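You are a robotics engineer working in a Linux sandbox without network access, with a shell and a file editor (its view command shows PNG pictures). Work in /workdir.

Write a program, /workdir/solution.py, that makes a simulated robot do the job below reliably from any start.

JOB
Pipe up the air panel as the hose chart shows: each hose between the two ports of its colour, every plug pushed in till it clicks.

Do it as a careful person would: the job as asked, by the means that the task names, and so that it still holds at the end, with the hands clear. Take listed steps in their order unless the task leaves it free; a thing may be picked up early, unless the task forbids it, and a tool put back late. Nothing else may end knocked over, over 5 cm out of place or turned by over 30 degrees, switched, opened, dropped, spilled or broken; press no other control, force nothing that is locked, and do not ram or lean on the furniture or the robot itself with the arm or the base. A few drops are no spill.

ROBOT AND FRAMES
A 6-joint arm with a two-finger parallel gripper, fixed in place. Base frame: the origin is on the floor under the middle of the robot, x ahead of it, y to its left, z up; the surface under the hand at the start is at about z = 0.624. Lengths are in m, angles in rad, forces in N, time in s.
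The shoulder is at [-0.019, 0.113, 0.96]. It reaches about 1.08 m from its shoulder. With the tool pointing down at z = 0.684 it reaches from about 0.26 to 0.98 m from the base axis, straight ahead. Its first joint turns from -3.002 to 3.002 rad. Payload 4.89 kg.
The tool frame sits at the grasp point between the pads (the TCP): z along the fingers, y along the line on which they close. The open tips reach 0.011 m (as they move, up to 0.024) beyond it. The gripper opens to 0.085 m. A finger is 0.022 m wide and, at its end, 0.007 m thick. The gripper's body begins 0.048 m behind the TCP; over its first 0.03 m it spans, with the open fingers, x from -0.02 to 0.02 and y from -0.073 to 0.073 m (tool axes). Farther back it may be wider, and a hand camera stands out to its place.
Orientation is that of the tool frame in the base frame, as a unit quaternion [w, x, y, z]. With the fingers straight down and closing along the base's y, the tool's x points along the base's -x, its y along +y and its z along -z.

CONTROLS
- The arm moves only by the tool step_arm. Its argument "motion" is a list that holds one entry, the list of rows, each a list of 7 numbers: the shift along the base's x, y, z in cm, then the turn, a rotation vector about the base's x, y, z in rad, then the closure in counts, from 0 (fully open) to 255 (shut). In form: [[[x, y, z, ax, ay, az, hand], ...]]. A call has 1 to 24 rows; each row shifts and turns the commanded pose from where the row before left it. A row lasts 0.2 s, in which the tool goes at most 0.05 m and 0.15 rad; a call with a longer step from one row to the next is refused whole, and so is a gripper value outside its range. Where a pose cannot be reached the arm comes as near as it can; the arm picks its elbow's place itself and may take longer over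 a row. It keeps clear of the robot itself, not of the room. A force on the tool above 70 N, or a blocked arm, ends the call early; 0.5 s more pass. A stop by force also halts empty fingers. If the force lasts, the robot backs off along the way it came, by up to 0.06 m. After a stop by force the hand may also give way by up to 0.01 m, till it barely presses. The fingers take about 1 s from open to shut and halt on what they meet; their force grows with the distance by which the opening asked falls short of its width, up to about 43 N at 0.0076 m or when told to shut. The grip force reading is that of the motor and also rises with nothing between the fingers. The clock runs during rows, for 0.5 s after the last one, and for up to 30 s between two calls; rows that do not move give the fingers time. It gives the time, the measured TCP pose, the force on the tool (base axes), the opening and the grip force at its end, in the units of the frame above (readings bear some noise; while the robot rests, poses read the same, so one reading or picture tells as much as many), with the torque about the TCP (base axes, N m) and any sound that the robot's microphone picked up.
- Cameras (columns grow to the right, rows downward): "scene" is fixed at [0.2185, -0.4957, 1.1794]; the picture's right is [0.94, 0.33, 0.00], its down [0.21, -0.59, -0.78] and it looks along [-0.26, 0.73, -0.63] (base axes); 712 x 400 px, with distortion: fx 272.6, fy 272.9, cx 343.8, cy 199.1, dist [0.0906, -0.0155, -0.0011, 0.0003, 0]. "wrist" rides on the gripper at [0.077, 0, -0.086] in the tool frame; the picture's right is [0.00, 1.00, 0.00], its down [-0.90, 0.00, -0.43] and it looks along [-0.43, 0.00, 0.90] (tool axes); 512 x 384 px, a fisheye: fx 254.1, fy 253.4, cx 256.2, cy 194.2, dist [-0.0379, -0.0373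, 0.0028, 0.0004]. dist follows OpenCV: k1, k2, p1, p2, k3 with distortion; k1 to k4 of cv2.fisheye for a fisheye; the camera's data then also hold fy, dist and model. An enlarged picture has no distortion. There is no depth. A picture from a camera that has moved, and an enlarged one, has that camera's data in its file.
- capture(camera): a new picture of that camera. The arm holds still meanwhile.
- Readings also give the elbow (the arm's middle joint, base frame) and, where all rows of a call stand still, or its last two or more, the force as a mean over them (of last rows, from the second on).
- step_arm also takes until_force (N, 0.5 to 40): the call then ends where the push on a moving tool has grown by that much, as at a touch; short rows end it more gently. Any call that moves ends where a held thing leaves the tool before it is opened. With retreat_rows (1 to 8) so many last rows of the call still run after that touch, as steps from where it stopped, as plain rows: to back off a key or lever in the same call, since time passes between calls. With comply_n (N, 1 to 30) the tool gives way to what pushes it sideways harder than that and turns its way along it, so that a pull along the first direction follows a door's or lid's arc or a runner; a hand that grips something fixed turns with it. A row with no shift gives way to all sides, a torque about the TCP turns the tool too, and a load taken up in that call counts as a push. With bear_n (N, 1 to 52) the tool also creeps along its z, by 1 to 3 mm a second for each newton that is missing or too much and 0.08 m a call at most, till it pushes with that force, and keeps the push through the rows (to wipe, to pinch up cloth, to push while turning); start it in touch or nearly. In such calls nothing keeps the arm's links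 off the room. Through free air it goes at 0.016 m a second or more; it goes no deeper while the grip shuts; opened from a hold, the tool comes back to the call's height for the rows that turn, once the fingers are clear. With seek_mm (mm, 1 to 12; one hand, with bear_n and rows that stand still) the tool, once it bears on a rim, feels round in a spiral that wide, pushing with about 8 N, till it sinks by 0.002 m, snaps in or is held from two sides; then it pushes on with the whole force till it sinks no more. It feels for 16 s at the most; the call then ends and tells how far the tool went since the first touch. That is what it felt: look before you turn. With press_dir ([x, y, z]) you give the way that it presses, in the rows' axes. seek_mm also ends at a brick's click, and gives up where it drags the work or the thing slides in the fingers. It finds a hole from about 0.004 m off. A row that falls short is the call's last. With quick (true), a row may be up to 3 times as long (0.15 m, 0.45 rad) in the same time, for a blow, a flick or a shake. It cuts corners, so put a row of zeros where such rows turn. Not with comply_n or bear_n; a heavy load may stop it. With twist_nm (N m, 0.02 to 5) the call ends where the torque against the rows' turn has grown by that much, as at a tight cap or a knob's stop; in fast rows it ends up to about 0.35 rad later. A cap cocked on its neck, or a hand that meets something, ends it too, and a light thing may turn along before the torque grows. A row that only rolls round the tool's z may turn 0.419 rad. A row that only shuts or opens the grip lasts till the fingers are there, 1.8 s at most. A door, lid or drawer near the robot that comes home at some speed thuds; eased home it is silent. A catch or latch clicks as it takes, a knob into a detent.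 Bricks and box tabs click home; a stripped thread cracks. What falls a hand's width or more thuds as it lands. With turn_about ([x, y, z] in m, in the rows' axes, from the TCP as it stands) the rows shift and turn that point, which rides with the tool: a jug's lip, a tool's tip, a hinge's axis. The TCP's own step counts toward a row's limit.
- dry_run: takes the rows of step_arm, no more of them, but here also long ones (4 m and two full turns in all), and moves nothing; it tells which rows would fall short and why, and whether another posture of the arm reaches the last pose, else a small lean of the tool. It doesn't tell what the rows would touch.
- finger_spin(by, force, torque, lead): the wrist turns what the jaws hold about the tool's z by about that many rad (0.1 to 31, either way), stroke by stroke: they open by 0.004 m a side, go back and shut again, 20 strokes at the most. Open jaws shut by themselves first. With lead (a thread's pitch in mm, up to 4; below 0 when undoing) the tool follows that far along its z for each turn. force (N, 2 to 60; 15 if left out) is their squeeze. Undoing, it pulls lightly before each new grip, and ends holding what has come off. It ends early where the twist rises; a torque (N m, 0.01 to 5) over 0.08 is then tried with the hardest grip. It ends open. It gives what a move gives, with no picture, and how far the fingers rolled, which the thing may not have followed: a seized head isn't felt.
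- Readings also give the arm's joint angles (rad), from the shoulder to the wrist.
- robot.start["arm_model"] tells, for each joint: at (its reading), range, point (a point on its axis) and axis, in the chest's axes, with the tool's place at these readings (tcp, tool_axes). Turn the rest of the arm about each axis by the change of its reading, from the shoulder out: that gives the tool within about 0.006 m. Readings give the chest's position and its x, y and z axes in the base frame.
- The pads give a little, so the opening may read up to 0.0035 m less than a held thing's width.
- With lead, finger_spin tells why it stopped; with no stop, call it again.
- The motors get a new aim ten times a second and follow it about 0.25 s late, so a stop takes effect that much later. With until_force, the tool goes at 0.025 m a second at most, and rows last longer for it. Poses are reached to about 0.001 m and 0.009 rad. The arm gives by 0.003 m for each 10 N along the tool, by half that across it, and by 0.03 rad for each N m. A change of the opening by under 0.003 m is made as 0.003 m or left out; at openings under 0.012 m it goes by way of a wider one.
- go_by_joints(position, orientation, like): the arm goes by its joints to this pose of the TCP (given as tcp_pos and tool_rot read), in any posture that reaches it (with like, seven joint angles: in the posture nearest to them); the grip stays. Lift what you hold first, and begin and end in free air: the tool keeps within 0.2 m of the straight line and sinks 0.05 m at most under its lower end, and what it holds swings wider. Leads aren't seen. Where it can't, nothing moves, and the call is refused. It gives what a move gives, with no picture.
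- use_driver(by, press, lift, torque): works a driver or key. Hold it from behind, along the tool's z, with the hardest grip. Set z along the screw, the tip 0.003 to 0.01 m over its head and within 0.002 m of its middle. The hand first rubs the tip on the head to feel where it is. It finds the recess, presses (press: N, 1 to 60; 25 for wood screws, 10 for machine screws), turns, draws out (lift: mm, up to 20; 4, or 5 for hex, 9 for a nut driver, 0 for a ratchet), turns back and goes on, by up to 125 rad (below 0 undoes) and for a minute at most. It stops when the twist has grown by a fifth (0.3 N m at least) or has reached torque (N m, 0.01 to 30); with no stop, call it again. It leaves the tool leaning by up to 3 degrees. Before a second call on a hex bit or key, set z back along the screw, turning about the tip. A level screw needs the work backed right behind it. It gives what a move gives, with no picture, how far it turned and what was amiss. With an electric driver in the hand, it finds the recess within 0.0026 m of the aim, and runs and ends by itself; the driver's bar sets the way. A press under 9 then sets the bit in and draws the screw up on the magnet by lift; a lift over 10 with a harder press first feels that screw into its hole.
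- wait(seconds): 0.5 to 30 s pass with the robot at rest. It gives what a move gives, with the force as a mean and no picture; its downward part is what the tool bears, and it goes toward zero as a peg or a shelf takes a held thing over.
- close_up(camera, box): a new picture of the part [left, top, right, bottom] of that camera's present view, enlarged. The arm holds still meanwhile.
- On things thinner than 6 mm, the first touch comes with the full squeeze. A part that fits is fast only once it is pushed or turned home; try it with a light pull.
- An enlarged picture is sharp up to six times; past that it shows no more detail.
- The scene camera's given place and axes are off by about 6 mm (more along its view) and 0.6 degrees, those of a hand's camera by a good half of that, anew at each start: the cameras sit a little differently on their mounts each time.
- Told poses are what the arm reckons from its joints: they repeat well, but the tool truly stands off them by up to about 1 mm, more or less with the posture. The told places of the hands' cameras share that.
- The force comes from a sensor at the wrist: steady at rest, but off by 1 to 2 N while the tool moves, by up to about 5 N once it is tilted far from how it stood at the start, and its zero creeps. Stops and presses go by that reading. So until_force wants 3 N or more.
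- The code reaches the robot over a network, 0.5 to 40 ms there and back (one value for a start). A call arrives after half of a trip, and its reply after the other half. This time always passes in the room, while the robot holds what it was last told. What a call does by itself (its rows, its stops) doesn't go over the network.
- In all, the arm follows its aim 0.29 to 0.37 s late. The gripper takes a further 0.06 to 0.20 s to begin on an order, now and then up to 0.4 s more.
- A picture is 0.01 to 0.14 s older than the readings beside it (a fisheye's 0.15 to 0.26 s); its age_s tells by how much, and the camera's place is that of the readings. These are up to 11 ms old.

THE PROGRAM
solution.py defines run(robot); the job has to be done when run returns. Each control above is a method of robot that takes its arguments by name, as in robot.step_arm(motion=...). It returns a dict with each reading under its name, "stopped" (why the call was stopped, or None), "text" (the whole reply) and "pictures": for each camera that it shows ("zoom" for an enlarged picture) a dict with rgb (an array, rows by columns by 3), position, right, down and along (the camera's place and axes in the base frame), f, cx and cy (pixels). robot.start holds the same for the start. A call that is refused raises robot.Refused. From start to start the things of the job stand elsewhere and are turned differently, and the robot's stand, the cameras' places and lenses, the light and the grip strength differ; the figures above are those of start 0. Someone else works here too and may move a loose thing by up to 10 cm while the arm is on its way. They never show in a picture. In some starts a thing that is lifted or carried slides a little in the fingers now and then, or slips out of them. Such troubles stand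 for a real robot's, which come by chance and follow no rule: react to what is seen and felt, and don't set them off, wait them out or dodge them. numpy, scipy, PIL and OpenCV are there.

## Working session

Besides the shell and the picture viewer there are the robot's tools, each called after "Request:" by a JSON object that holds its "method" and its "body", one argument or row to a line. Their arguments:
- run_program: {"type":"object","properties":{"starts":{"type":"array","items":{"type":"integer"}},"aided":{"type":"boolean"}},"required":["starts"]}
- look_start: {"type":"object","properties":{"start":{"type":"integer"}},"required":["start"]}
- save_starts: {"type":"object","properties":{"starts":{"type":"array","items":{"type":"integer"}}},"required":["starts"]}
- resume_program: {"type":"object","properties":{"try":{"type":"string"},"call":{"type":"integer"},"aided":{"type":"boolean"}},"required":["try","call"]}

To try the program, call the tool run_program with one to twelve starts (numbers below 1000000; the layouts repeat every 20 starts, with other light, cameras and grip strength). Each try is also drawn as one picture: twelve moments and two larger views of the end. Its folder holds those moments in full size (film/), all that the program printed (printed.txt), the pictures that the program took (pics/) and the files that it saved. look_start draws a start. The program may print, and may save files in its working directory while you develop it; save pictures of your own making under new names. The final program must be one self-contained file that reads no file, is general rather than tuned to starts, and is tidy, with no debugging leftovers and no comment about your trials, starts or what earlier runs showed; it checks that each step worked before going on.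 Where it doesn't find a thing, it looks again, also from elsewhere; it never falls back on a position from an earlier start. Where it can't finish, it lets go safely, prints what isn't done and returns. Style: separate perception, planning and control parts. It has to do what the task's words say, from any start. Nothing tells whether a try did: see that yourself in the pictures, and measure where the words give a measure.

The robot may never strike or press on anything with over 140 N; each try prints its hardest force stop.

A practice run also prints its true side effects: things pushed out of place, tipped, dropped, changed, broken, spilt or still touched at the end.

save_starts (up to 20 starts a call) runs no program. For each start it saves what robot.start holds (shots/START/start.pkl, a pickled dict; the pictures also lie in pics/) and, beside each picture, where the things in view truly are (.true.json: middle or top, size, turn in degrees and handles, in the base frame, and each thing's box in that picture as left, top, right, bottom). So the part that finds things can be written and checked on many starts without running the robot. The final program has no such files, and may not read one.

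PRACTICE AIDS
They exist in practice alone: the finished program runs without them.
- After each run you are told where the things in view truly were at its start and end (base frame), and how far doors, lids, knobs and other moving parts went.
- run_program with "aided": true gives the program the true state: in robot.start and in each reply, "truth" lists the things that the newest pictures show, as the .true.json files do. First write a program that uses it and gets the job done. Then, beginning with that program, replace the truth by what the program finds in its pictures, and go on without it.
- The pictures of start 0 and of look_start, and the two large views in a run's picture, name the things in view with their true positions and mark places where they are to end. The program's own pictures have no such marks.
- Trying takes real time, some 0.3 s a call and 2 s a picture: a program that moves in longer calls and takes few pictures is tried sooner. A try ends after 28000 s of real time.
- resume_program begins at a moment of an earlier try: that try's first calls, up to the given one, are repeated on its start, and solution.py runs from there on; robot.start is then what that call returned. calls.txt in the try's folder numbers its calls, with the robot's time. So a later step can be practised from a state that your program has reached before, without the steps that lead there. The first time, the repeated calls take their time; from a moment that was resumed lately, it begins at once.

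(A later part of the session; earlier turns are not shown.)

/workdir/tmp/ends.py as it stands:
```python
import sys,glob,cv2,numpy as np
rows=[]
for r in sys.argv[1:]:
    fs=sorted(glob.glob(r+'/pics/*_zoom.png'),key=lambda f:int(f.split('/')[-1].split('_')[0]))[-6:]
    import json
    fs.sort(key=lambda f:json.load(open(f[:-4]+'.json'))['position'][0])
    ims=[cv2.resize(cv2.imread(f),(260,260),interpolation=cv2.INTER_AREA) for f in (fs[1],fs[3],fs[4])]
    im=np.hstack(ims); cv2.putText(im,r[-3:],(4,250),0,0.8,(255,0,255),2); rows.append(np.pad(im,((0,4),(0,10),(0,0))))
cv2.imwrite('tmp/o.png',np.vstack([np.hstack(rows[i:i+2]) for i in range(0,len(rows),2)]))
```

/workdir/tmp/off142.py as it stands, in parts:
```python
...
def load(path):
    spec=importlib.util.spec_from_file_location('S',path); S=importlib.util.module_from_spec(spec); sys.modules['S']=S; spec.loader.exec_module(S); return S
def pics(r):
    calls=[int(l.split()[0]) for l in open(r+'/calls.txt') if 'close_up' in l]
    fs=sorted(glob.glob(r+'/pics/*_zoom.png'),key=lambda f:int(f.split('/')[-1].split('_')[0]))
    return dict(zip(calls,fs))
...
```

Request:
{"method": "run_program", "body": {
  "starts": [169,170,171,172,173,174,175,176,177,182]
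}}

```text
start 169: the program ran to its end; ended at 1751 s after 823 calls; force stops 0; side effects: none; picture: runs/047_start169/film.png
truly, at the start (base frame, m): yellow hose middle [0.182, 0.558, 0.617]; yellow plug middle [0.23, 0.688, 0.618], turned -32.0 degrees; yellow plug middle [0.279, 0.653, 0.617], turned -33.0 degrees; blue hose middle [0.23, 0.605, 0.615]; blue plug middle [0.287, 0.735, 0.618], turned -35.0 degrees; blue plug middle [0.326, 0.692, 0.618], turned -30.0 degrees; green hose middle [0.26, 0.566, 0.618]; green plug middle [0.381, 0.62, 0.618], turned -78.0 degrees; green plug middle [0.391, 0.596, 0.618], turned -66.0 degrees; black hose middle [0.44, 0.383, 0.617]; black plug middle [0.459, 0.522, 0.618], turned -18.0 degrees; black plug middle [0.498, 0.499, 0.618], turned -13.0 degrees; red hose middle [0.49, 0.343, 0.617]; red plug middle [0.554, 0.458, 0.618], turned -42.0 degrees; red plug middle [0.581, 0.441, 0.618], turned -30.0 degrees; orange hose middle [0.512, 0.316, 0.618]
truly, at the end (base frame, m): yellow hose middle [0.433, 0.497, 0.636]; yellow plug middle [0.47, 0.635, 0.656], turned -38.0 degrees; yellow plug middle [0.556, 0.566, 0.656], turned -39.0 degrees; blue hose middle [0.354, 0.577, 0.634]; blue plug middle [0.329, 0.746, 0.656], turned -37.0 degrees; blue plug middle [0.524, 0.591, 0.656], turned -40.0 degrees; green hose middle [0.592, 0.373, 0.634]; green plug middle [0.619, 0.517, 0.656], turned -38.0 degrees; green plug middle [0.72, 0.436, 0.656], turned -39.0 degrees; black hose middle [0.246, 0.648, 0.636]; black plug middle [0.266, 0.797, 0.656], turned -39.0 degrees; black plug middle [0.384, 0.703, 0.656], turned -39.0 degrees; red hose middle [0.54, 0.414, 0.635]; red plug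 middle [0.587, 0.541, 0.656], turned -38.0 degrees; red plug middle [0.673, 0.473, 0.656], turned -39.0 degrees; orange hose middle [0.29, 0.616, 0.635]
Done: every plug clicked into its port and is seen there.

start 170: the program ran to its end; ended at 1516 s after 709 calls; force stops 0; side effects: none; picture: runs/047_start170/film.png
truly, at the start (base frame, m): yellow hose middle [0.309, 0.563, 0.618]; yellow plug middle [0.332, 0.698, 0.619], turned -22.0 degrees; yellow plug middle [0.394, 0.672, 0.619], turned -27.0 degrees; blue hose middle [0.289, 0.537, 0.62]; blue plug middle [0.418, 0.573, 0.619], turned -86.0 degrees; blue plug middle [0.423, 0.539, 0.619], turned -76.0 degrees; green hose middle [0.395, 0.468, 0.616]; green plug middle [0.506, 0.549, 0.619], turned -67.0 degrees; green plug middle [0.531, 0.49, 0.619], turned -67.0 degrees; black hose middle [0.526, 0.361, 0.618]; black plug middle [0.594, 0.479, 0.619], turned -41.0 degrees; black plug middle [0.634, 0.442, 0.619], turned -42.0 degrees; red hose middle [0.542, 0.285, 0.617]; red plug middle [0.666, 0.337, 0.619], turned -80.0 degrees; red plug middle [0.679, 0.286, 0.619], turned -78.0 degrees; orange hose middle [0.714, 0.112, 0.616]
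truly, at the end (base frame, m): yellow hose middle [0.547, 0.399, 0.637]; yellow plug middle [0.612, 0.526, 0.657], turned -50.0 degrees; yellow plug middle [0.682, 0.441, 0.657], turned -51.0 degrees; blue hose middle [0.486, 0.494, 0.639]; blue plug middle [0.656, 0.472, 0.657], turned 128.0 degrees; blue plug middle [0.498, 0.665, 0.657], turned 131.0 degrees; green hose middle [0.673, 0.246, 0.638]; green plug middle [0.733, 0.379, 0.657], turned -50.0 degrees; green plug middle [0.815, 0.279, 0.657], turned -51.0 degrees; black hose middle [0.396, 0.585, 0.638]; black plug middle [0.447, 0.727, 0.657], turned -50.0 degrees; black plug middle [0.542, 0.611, 0.657], turned -51.0 degrees; red hose middle [0.642, 0.284, 0.636]; red plug middle [0.707, 0.41, 0.657], turned -50.0 degrees; red plug middle [0.777, 0.325, 0.657], turned -51.0 degrees; orange hose middle [0.432, 0.545, 0.637]
Done: every plug clicked into its port and is seen there.

start 171: the program ran to its end; ended at 1580 s after 800 calls; force stops 0; side effects: none; picture: runs/047_start171/film.png
truly, at the start (base frame, m): yellow hose middle [0.35, 0.469, 0.635]; yellow plug middle [0.319, 0.61, 0.635], turned 2.0 degrees; yellow plug middle [0.42, 0.591, 0.636], turned -18.0 degrees; blue hose middle [0.378, 0.382, 0.634]; blue plug middle [0.47, 0.481, 0.638], turned -53.0 degrees; blue plug middle [0.5, 0.438, 0.635], turned -52.0 degrees; green hose middle [0.404, 0.48, 0.637]; green plug middle [0.527, 0.543, 0.635], turned -74.0 degrees; green plug middle [0.538, 0.486, 0.635], turned -76.0 degrees; black hose middle [0.52, 0.323, 0.632]; black plug middle [0.584, 0.444, 0.635], turned -41.0 degrees; black plug middle [0.633, 0.402, 0.635], turned -41.0 degrees;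 red hose middle [0.588, 0.187, 0.632]; red plug middle [0.635, 0.318, 0.635], turned -29.0 degrees; red plug middle [0.669, 0.289, 0.635], turned -24.0 degrees; orange hose middle [0.658, 0.075, 0.634]
truly, at the end (base frame, m): yellow hose middle [0.589, 0.36, 0.653]; yellow plug middle [0.635, 0.498, 0.673], turned -45.0 degrees; yellow plug middle [0.713, 0.419, 0.674], turned -45.0 degrees; blue hose middle [0.514, 0.454, 0.654]; blue plug middle [0.684, 0.448, 0.673], turned 133.0 degrees; blue plug middle [0.509, 0.625, 0.673], turned 136.0 degrees; green hose middle [0.723, 0.224, 0.654]; green plug middle [0.769, 0.362, 0.673], turned -45.0 degrees; green plug middle [0.86, 0.27, 0.673], turned -46.0 degrees; black hose middle [0.413, 0.54, 0.652]; black plug middle [0.453, 0.682, 0.673], turned -44.0 degrees; black plug middle [0.558, 0.576, 0.673], turned -46.0 degrees; red hose middle [0.671, 0.284, 0.652]; red plug middle [0.741, 0.391, 0.673], turned -47.0 degrees; red plug middle [0.818, 0.313, 0.673], turned -47.0 degrees; orange hose middle [0.453, 0.501, 0.657]
Done: every plug clicked into its port and is seen there.

start 172: the program ran to its end; ended at 2259 s after 1146 calls; force stops 0; side effects: none; picture: runs/047_start172/film.png
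truly, at the start (base frame, m): yellow hose middle [0.233, 0.712, 0.614]; yellow plug middle [0.302, 0.831, 0.617], turned -44.0 degrees; yellow plug middle [0.349, 0.787, 0.617], turned -44.0 degrees; blue hose middle [0.366, 0.572, 0.614]; blue plug middle [0.389, 0.707, 0.617], turned -24.0 degrees; blue plug middle [0.448, 0.681, 0.617], turned -24.0 degrees; green hose middle [0.462, 0.539, 0.614]; green plug middle [0.508, 0.665, 0.617], turned -35.0 degrees; green plug middle [0.559, 0.638, 0.617], turned -32.0 degrees; black hose middle [0.492, 0.438, 0.616]; black plug middle [0.583, 0.533, 0.617], turned 142.0 degrees; black plug middle [0.61, 0.484, 0.619], turned 102.0 degrees; red hose middle [0.636, 0.343, 0.616]; red plug middle [0.669, 0.473, 0.617], turned -26.0 degrees; red plug middle [0.701, 0.458, 0.617], turned -15.0 degrees; orange hose middle [0.673, 0.278, 0.616]
truly, at the end (base frame, m): yellow hose middle [0.501, 0.562, 0.634]; yellow plug middle [0.568, 0.677, 0.656], turned -48.0 degrees; yellow plug middle [0.643, 0.597, 0.655], turned -48.0 degrees; blue hose middle [0.445, 0.637, 0.637]; blue plug middle [0.616, 0.626, 0.655], turned 132.0 degrees; blue plug middle [0.446, 0.808, 0.655], turned 135.0 degrees; green hose middle [0.647, 0.402, 0.635]; green plug middle [0.698, 0.538, 0.655], turned -47.0 degrees; green plug middle [0.786, 0.443, 0.655], turned -48.0 degrees; black hose middle [0.348, 0.725, 0.639]; black plug middle [0.493, 0.758, 0.656], turned 133.0 degrees; black plug middle [0.391, 0.867, 0.655], turned 133.0 degrees; red hose middle [0.613, 0.437, 0.638]; red plug middle [0.744, 0.486, 0.655], turned 132.0 degrees; red plug middle [0.671, 0.567, 0.655], turned 133.0 degrees; orange hose middle [0.413, 0.668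, 0.636]
Done: every plug clicked into its port and is seen there.

start 173: the program ran to its end; ended at 1338 s after 626 calls; force stops 0; side effects: none; picture: runs/047_start173/film.png
truly, at the start (base frame, m): yellow hose middle [0.231, 0.704, 0.629]; yellow plug middle [0.333, 0.796, 0.632], turned -61.0 degrees; yellow plug middle [0.364, 0.74, 0.632], turned -61.0 degrees; blue hose middle [0.395, 0.592, 0.629]; blue plug middle [0.445, 0.72, 0.632], turned -35.0 degrees; blue plug middle [0.497, 0.683, 0.632], turned -35.0 degrees; green hose middle [0.465, 0.454, 0.629]; green plug middle [0.498, 0.587, 0.632], turned -27.0 degrees; green plug middle [0.555, 0.558, 0.632], turned -27.0 degrees; black hose middle [0.549, 0.41, 0.629]; black plug middle [0.611, 0.533, 0.632], turned -40.0 degrees; black plug middle [0.66, 0.491, 0.632], turned -40.0 degrees; red hose middle [0.605, 0.27, 0.629]; red plug middle [0.649, 0.387, 0.632], turned -19.0 degrees; red plug middle [0.71, 0.366, 0.632], turned -19.0 degrees; orange hose middle [0.623, 0.177, 0.629]
truly, at the end (base frame, m): yellow hose middle [0.555, 0.467, 0.649]; yellow plug middle [0.62, 0.594, 0.67], turned -50.0 degrees; yellow plug middle [0.69, 0.509, 0.67], turned -51.0 degrees; blue hose middle [0.495, 0.56, 0.65]; blue plug middle [0.505, 0.732, 0.67], turned -49.0 degrees; blue plug middle [0.664, 0.54, 0.67], turned -52.0 degrees; green hose middle [0.682, 0.315, 0.65]; green plug middle [0.741, 0.448, 0.67], turned -50.0 degrees; green plug middle [0.824, 0.348, 0.67], turned -51.0 degrees; black hose middle [0.401, 0.655, 0.651]; black plug middle [0.454, 0.794, 0.67], turned -50.0 degrees; black plug middle [0.549, 0.679, 0.67], turned -51.0 degrees;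 red hose middle [0.637, 0.376, 0.648]; red plug middle [0.715, 0.478, 0.67], turned -50.0 degrees; red plug middle [0.785, 0.394, 0.67], turned -51.0 degrees; orange hose middle [0.442, 0.611, 0.649]
Done: every plug clicked into its port and is seen there.

start 174: the program ran to its end; ended at 1552 s after 746 calls; force stops 0; side effects: none; picture: runs/047_start174/film.png
truly, at the start (base frame, m): yellow hose middle [0.223, 0.496, 0.63]; yellow plug middle [0.322, 0.591, 0.633], turned -60.0 degrees; yellow plug middle [0.355, 0.536, 0.633], turned -60.0 degrees; blue hose middle [0.322, 0.391, 0.63]; blue plug middle [0.394, 0.507, 0.633], turned -45.0 degrees; blue plug middle [0.439, 0.462, 0.633], turned -45.0 degrees; green hose middle [0.405, 0.291, 0.632]; green plug middle [0.481, 0.405, 0.633], turned -45.0 degrees; green plug middle [0.518, 0.365, 0.634], turned -46.0 degrees; black hose middle [0.467, 0.246, 0.632]; black plug middle [0.583, 0.316, 0.633], turned -68.0 degrees; black plug middle [0.587, 0.294, 0.633], turned -55.0 degrees; red hose middle [0.592, 0.111, 0.634]; red plug middle [0.657, 0.229, 0.633], turned -43.0 degrees; red plug middle [0.705, 0.185, 0.633], turned -43.0 degrees; orange hose middle [0.539, 0.004, 0.63]
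truly, at the end (base frame, m): yellow hose middle [0.511, 0.299, 0.65]; yellow plug middle [0.584, 0.421, 0.671], turned -53.0 degrees; yellow plug middle [0.649, 0.333, 0.671], turned -54.0 degrees; blue hose middle [0.457, 0.395, 0.651]; blue plug middle [0.477, 0.566, 0.671], turned -52.0 degrees; blue plug middle [0.625, 0.365, 0.671], turned -55.0 degrees; green hose middle [0.631, 0.139, 0.651]; green plug middle [0.696, 0.268, 0.671], turned -53.0 degrees; green plug middle [0.773, 0.164, 0.671], turned -54.0 degrees; black hose middle [0.371, 0.493, 0.651]; black plug middle [0.429, 0.631, 0.671], turned -53.0 degrees; black plug middle [0.518, 0.51, 0.671], turned -54.0 degrees; red hose middle [0.6, 0.181, 0.653]; red plug middle [0.673, 0.301, 0.671], turned -53.0 degrees; red plug middle [0.738, 0.212, 0.671], turned -54.0 degrees; orange hose middle [0.404, 0.454, 0.651]
Done: every plug clicked into its port and is seen there.

start 175: the program ran to its end; ended at 1605 s after 724 calls; force stops 0; side effects: none; picture: runs/047_start175/film.png
truly, at the start (base frame, m): yellow hose middle [0.371, 0.592, 0.616]; yellow plug middle [0.445, 0.707, 0.619], turned -46.0 degrees; yellow plug middle [0.49, 0.661, 0.619], turned -46.0 degrees; blue hose middle [0.419, 0.391, 0.618]; blue plug middle [0.519, 0.488, 0.619], turned -61.0 degrees; blue plug middle [0.56, 0.405, 0.62], turned -72.0 degrees; green hose middle [0.529, 0.385, 0.616]; green plug middle [0.593, 0.506, 0.619], turned -41.0 degrees; green plug middle [0.641, 0.464, 0.619], turned -41.0 degrees; black hose middle [0.565, 0.286, 0.616]; black plug middle [0.673, 0.37, 0.619], turned -65.0 degrees; black plug middle [0.7, 0.312, 0.619], turned -65.0 degrees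; red hose middle [0.703, 0.156, 0.623]; red plug middle [0.748, 0.283, 0.619], turned -34.0 degrees; red plug middle [0.801, 0.248, 0.619], turned -36.0 degrees; orange hose middle [0.646, 0.137, 0.616]
truly, at the end (base frame, m): yellow hose middle [0.624, 0.366, 0.638]; yellow plug middle [0.691, 0.49, 0.657], turned -50.0 degrees; yellow plug middle [0.761, 0.405, 0.657], turned -51.0 degrees; blue hose middle [0.566, 0.457, 0.636]; blue plug middle [0.577, 0.628, 0.657], turned -49.0 degrees; blue plug middle [0.735, 0.436, 0.657], turned -52.0 degrees; green hose middle [0.753, 0.211, 0.637]; green plug middle [0.812, 0.343, 0.657], turned -50.0 degrees; green plug middle [0.895, 0.243, 0.657], turned -51.0 degrees; black hose middle [0.474, 0.551, 0.637]; black plug middle [0.526, 0.69, 0.657], turned -50.0 degrees; black plug middle [0.621, 0.575, 0.657], turned -51.0 degrees; red hose middle [0.723, 0.248, 0.644]; red plug middle [0.787, 0.374, 0.657], turned -50.0 degrees; red plug middle [0.857, 0.289, 0.658], turned -51.0 degrees; orange hose middle [0.51, 0.511, 0.639]
Done: every plug clicked into its port and is seen there.

start 176: the program ran to its end; ended at 1430 s after 649 calls; force stops 0; side effects: none; picture: runs/047_start176/film.png
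truly, at the start (base frame, m): yellow hose middle [0.25, 0.417, 0.615]; yellow plug middle [0.358, 0.502, 0.618], turned -65.0 degrees; yellow plug middle [0.385, 0.444, 0.618], turned -65.0 degrees; blue hose middle [0.342, 0.37, 0.615]; blue plug middle [0.443, 0.465, 0.618], turned -63.0 degrees; blue plug middle [0.472, 0.408, 0.618], turned -63.0 degrees; green hose middle [0.424, 0.282, 0.615]; green plug middle [0.511, 0.389, 0.618], turned -53.0 degrees; green plug middle [0.55, 0.338, 0.618], turned -52.0 degrees; black hose middle [0.508, 0.21, 0.615]; black plug middle [0.606, 0.306, 0.618], turned -59.0 degrees; black plug middle [0.639, 0.251, 0.618], turned -59.0 degrees; red hose middle [0.565, 0.031, 0.615]; red plug middle [0.604, 0.154, 0.618], turned -34.0 degrees; red plug middle [0.663, 0.134, 0.618], turned -33.0 degrees; orange hose middle [0.609, -0.021, 0.618]
truly, at the end (base frame, m): yellow hose middle [0.54, 0.24, 0.634]; yellow plug middle [0.607, 0.365, 0.656], turned -51.0 degrees; yellow plug middle [0.676, 0.28, 0.656], turned -52.0 degrees; blue hose middle [0.484, 0.331, 0.637]; blue plug middle [0.494, 0.506, 0.656], turned -50.0 degrees; blue plug middle [0.65, 0.311, 0.656], turned -53.0 degrees; green hose middle [0.664, 0.086, 0.636]; green plug middle [0.726, 0.217, 0.656], turned -51.0 degrees; green plug middle [0.807, 0.116, 0.656], turned -52.0 degrees; black hose middle [0.392, 0.428, 0.637]; black plug middle [0.444, 0.568, 0.656], turned -51.0 degrees; black plug middle [0.538, 0.451, 0.656], turned -51.0 degrees; red hose middle [0.633, 0.125, 0.635]; red plug middle [0.701, 0.248, 0.656], turned -51.0 degrees; red plug middle [0.77, 0.163, 0.656], turned -52.0 degrees; orange hose middle [0.428, 0.387, 0.636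]
Done: every plug clicked into its port and is seen there.

start 177: the program ran to its end; ended at 1438 s after 652 calls; force stops 0; side effects: none; picture: runs/047_start177/film.png
truly, at the start (base frame, m): yellow hose middle [0.21, 0.476, 0.624]; yellow plug middle [0.254, 0.605, 0.627], turned -31.0 degrees; yellow plug middle [0.309, 0.573, 0.627], turned -35.0 degrees; blue hose middle [0.324, 0.47, 0.624]; blue plug middle [0.408, 0.579, 0.627], turned -52.0 degrees; blue plug middle [0.447, 0.527, 0.627], turned -52.0 degrees; green hose middle [0.412, 0.326, 0.624]; green plug middle [0.448, 0.459, 0.627], turned -28.0 degrees; green plug middle [0.492, 0.432, 0.627], turned -21.0 degrees; black hose middle [0.462, 0.33, 0.625]; black plug middle [0.562, 0.422, 0.627], turned -59.0 degrees; black plug middle [0.59, 0.376, 0.627], turned -58.0 degrees; red hose middle [0.544, 0.162, 0.624]; red plug middle [0.585, 0.293, 0.627], turned -31.0 degrees; red plug middle [0.64, 0.26, 0.627], turned -31.0 degrees; orange hose middle [0.59, 0.036, 0.624]
truly, at the end (base frame, m): yellow hose middle [0.471, 0.383, 0.645]; yellow plug middle [0.537, 0.51, 0.665], turned -50.0 degrees; yellow plug middle [0.607, 0.425, 0.665], turned -51.0 degrees; blue hose middle [0.412, 0.477, 0.643]; blue plug middle [0.423, 0.649, 0.665], turned -49.0 degrees; blue plug middle [0.581, 0.456, 0.665], turned -52.0 degrees; green hose middle [0.597, 0.232, 0.645]; green plug middle [0.657, 0.363, 0.665], turned -50.0 degrees; green plug middle [0.74, 0.263, 0.665], turned -51.0 degrees; black hose middle [0.32, 0.571, 0.647]; black plug middle [0.467, 0.595, 0.665], turned 129.0 degrees; black plug middle [0.372, 0.711, 0.665], turned 129.0 degrees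; red hose middle [0.566, 0.27, 0.644]; red plug middle [0.632, 0.394, 0.665], turned -50.0 degrees; red plug middle [0.702, 0.309, 0.665], turned -51.0 degrees; orange hose middle [0.357, 0.529, 0.644]
Done: every plug clicked into its port and is seen there.

start 182: the program ran to its end; ended at 1587 s after 757 calls; force stops 0; side effects: none; picture: runs/047_start182/film.png
truly, at the start (base frame, m): yellow hose middle [0.278, 0.707, 0.627]; yellow plug middle [0.385, 0.793, 0.63], turned -65.0 degrees; yellow plug middle [0.412, 0.735, 0.63], turned -65.0 degrees; blue hose middle [0.421, 0.507, 0.629]; blue plug middle [0.418, 0.645, 0.63], turned -13.0 degrees; blue plug middle [0.477, 0.629, 0.63], turned -10.0 degrees; green hose middle [0.478, 0.452, 0.629]; green plug middle [0.516, 0.572, 0.631], turned -34.0 degrees; green plug middle [0.566, 0.566, 0.63], turned -28.0 degrees; black hose middle [0.559, 0.415, 0.627]; black plug middle [0.622, 0.537, 0.63], turned -41.0 degrees; black plug middle [0.67, 0.494, 0.63], turned -41.0 degrees; red hose middle [0.616, 0.328, 0.629]; red plug middle [0.698, 0.433, 0.63], turned -48.0 degrees; red plug middle [0.709, 0.419, 0.63], turned -36.0 degrees; orange hose middle [0.693, 0.303, 0.629]
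truly, at the end (base frame, m): yellow hose middle [0.561, 0.507, 0.654]; yellow plug middle [0.618, 0.632, 0.668], turned -44.0 degrees; yellow plug middle [0.698, 0.556, 0.668], turned -45.0 degrees; blue hose middle [0.498, 0.585, 0.66]; blue plug middle [0.489, 0.757, 0.668], turned -42.0 degrees; blue plug middle [0.669, 0.584, 0.669], turned -46.0 degrees; green hose middle [0.709, 0.366, 0.652]; green plug middle [0.849, 0.411, 0.669], turned 136.0 degrees; green plug middle [0.756, 0.501, 0.669], turned 136.0 degrees; black hose middle [0.396, 0.668, 0.649]; black plug middle [0.431, 0.812, 0.668], turned -43.0 degrees; black plug middle [0.539, 0.709, 0.668], turned -45.0 degrees; red hose middle [0.677, 0.396, 0.651]; red plug middle [0.806, 0.452, 0.668], turned 136.0 degrees; red plug middle [0.727, 0.529, 0.668], turned 137.0 degrees; orange hose middle [0.436, 0.632, 0.652]
Done: every plug clicked into its port and is seen there.
```

```bash
cd /workdir && python3 tmp/ends.py runs/047_* && md5sum solution.py tmp/final_046.py
```

```text
8a6737decc3f42e1dcbb3b66bfaf7a4d  solution.py
8a6737decc3f42e1dcbb3b66bfaf7a4d  tmp/final_046.py
```

View /workdir/tmp/o.png

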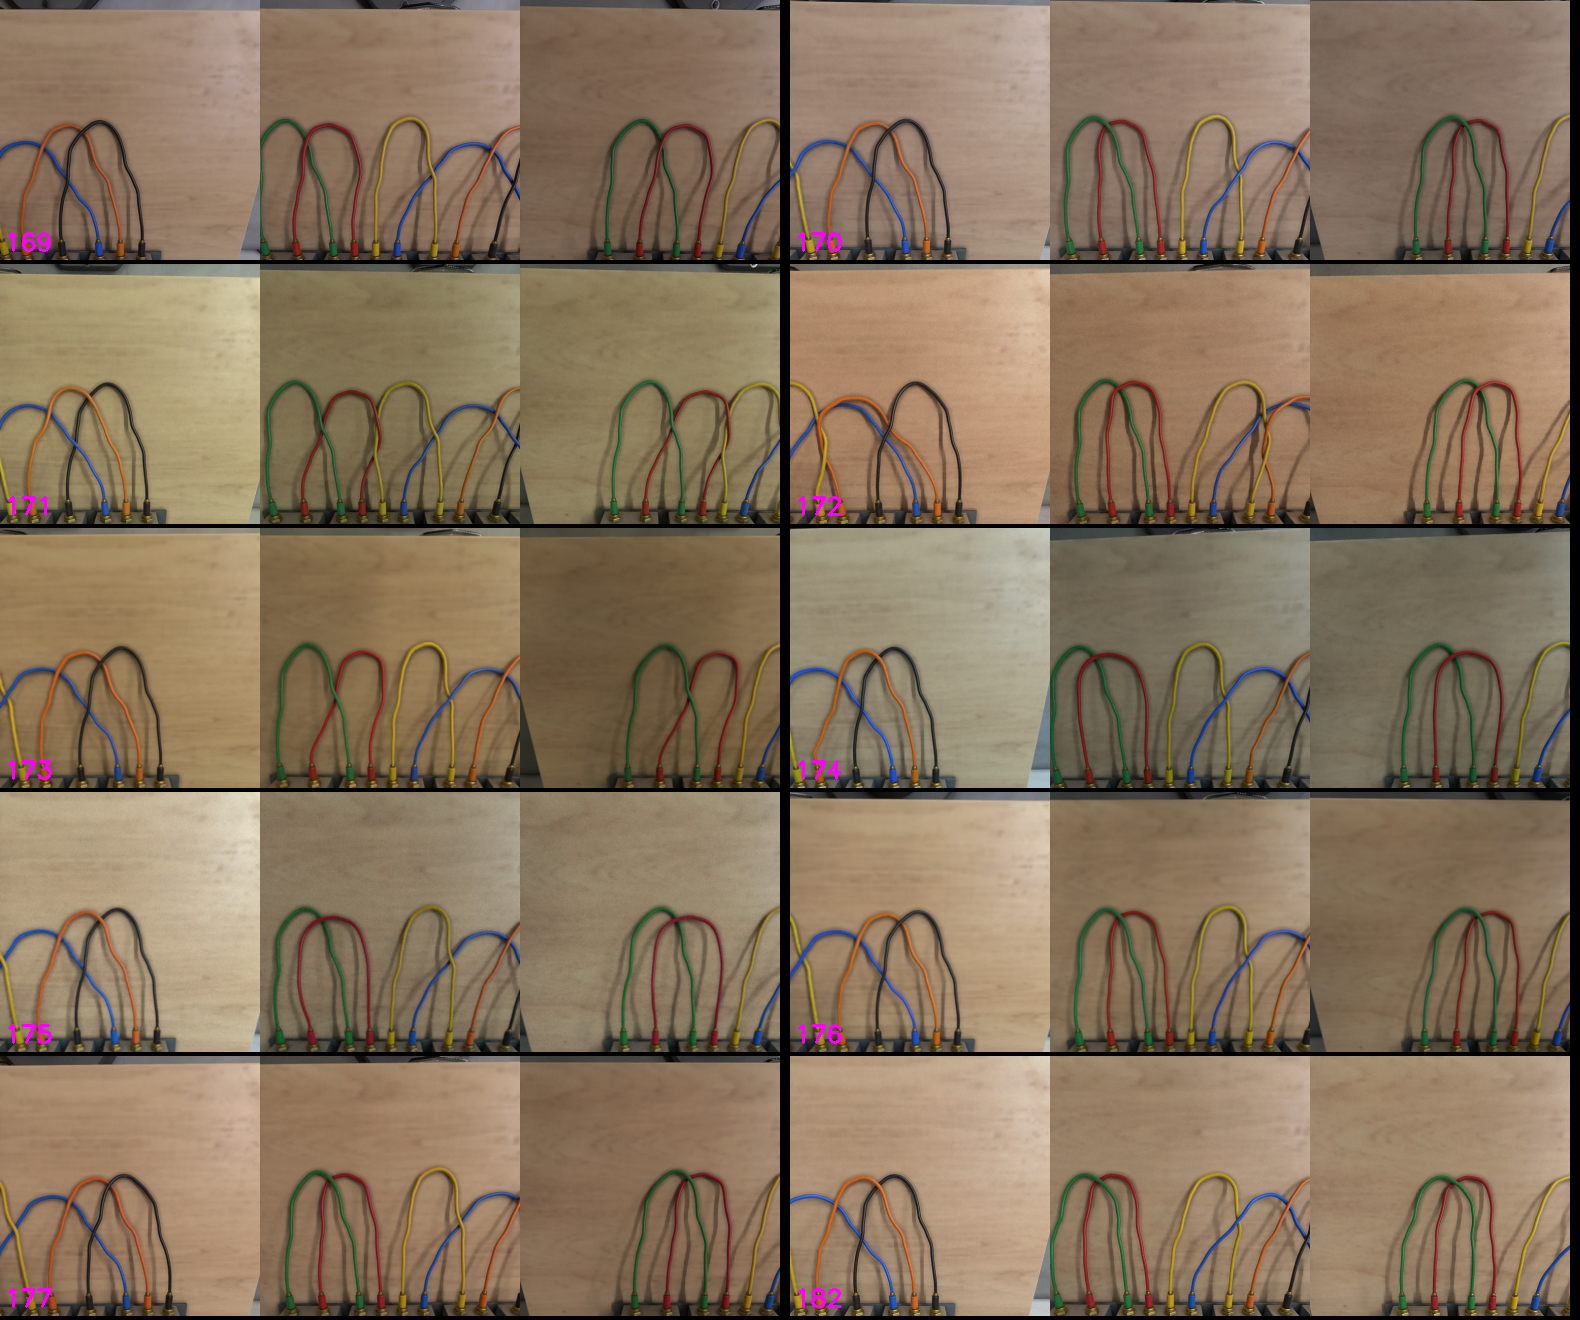

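```bash
cd /workdir && python3 - <<'E'
import glob,json,re,numpy as np,cv2,sys
sys.path.insert(0,'tmp')
from off142 import pics
for r in sorted(glob.glob('runs/047_*')):
    P=pics(r); cs=[c for c in P if c>24]
    z={c:json.load(open(P[c][:-4]+'.json'))['position'][2] for c in cs}
    top=max(z.values())
    s=''.join('S' if z[c]>top-0.05 else 'L' if z[c]>top-0.195 else 'H' for c in cs)
    print(r[-3:],s.replace('SSSSSS',' ').replace('LLL','l').replace('HH','H'))
    if r.endswith('172'):
        ims=[]
        for m in re.finditer('LLL|HH',s):
            c=cs[m.start()]; im=cv2.resize(cv2.imread(P[c]),(150,150),interpolation=cv2.INTER_AREA); cv2.putText(im,str(c),(2,14),0,0.5,(255,0,255),2); ims.append(im)
        while len(ims)%10: ims.append(np.zeros_like(ims[0]))
        cv2.imwrite('tmp/o.png',np.vstack([np.hstack(ims[i:i+10]) for i in range(0,len(ims),10)]))
E
grep -c thud runs/045_*/log.txt | tr '\n' ' '
```

```text
169  l lH l l lH l l lH l lH lH lH l l l lH lH lH lH lH lH 
170  l lH lH lH lHH lH lH lH lH lH lH l l l lH lH 
171  lH lH l l lH lH lH lH l l l l l l lH lH lH lH l lH lHH 
172  l l lH lH l l l l l lH lH l lH lH l l l l l l l l lH l l l l lH lH lH l lH l lH lH 
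173  l lH lH lH lHH lH lH lH lH lH lH lH lH 
174  l l lH lH lH lH lH lH lH lH l lH lH l l lH lH lH 
175  l lH lH lH lH l lH l lH lH lH lH lH lH lH lH 
176  lH lH l lH lH lH lH l lH lH lH lH lH lH 
177  lH lH l lH lH l lH lH lH lH lH lH lH lH 
182  l l lH lH lH lH lH lH lH l l lH lH lH l l lH lH 
runs/045_start142/log.txt:2 runs/045_start150/log.txt:0 runs/045_start151/log.txt:1 runs/045_start152/log.txt:0 runs/045_start153/log.txt:0 runs/045_start154/log.txt:0 runs/045_start155/log.txt:1 runs/045_start156/log.txt:1 runs/045_start157/log.txt:0 runs/045_start162/log.txt:0 
```

View /workdir/tmp/o.png

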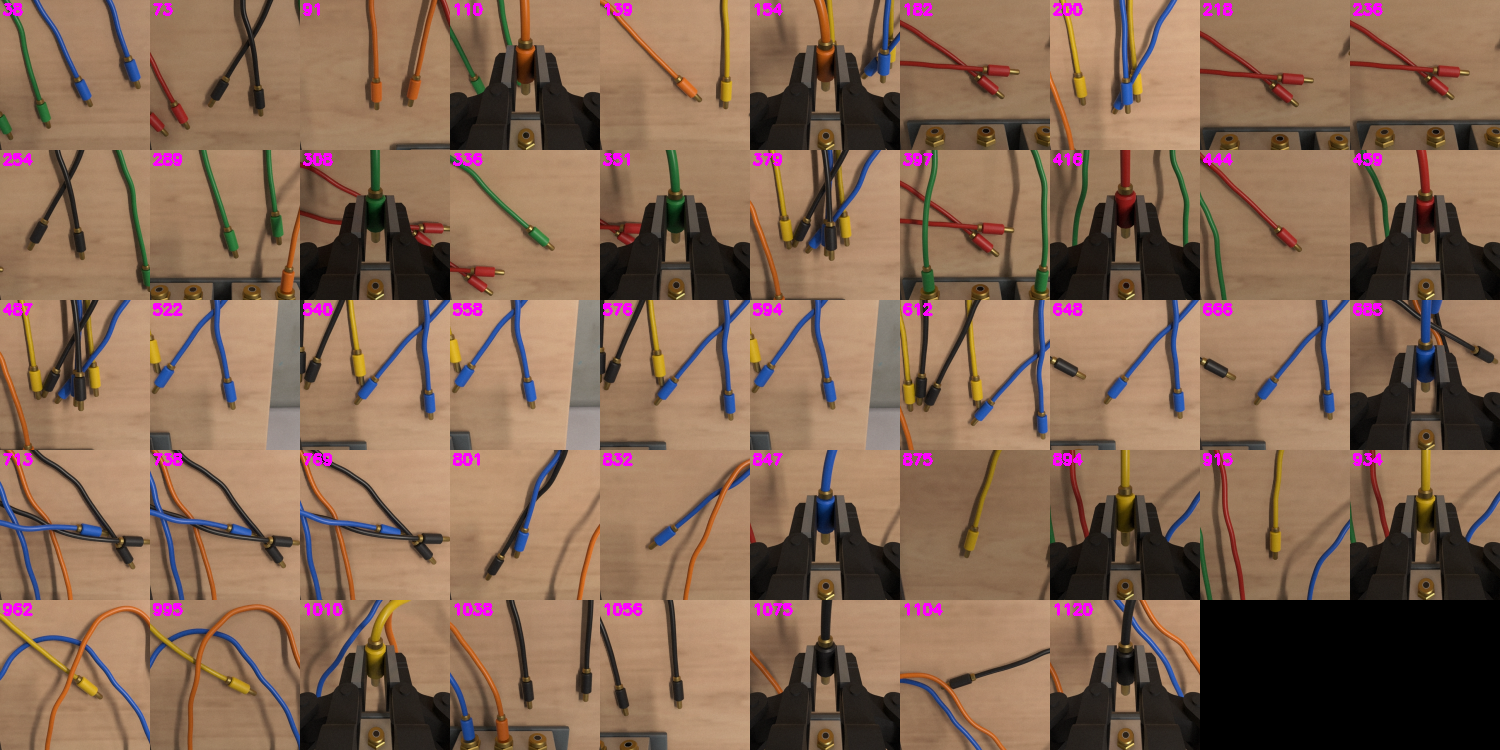

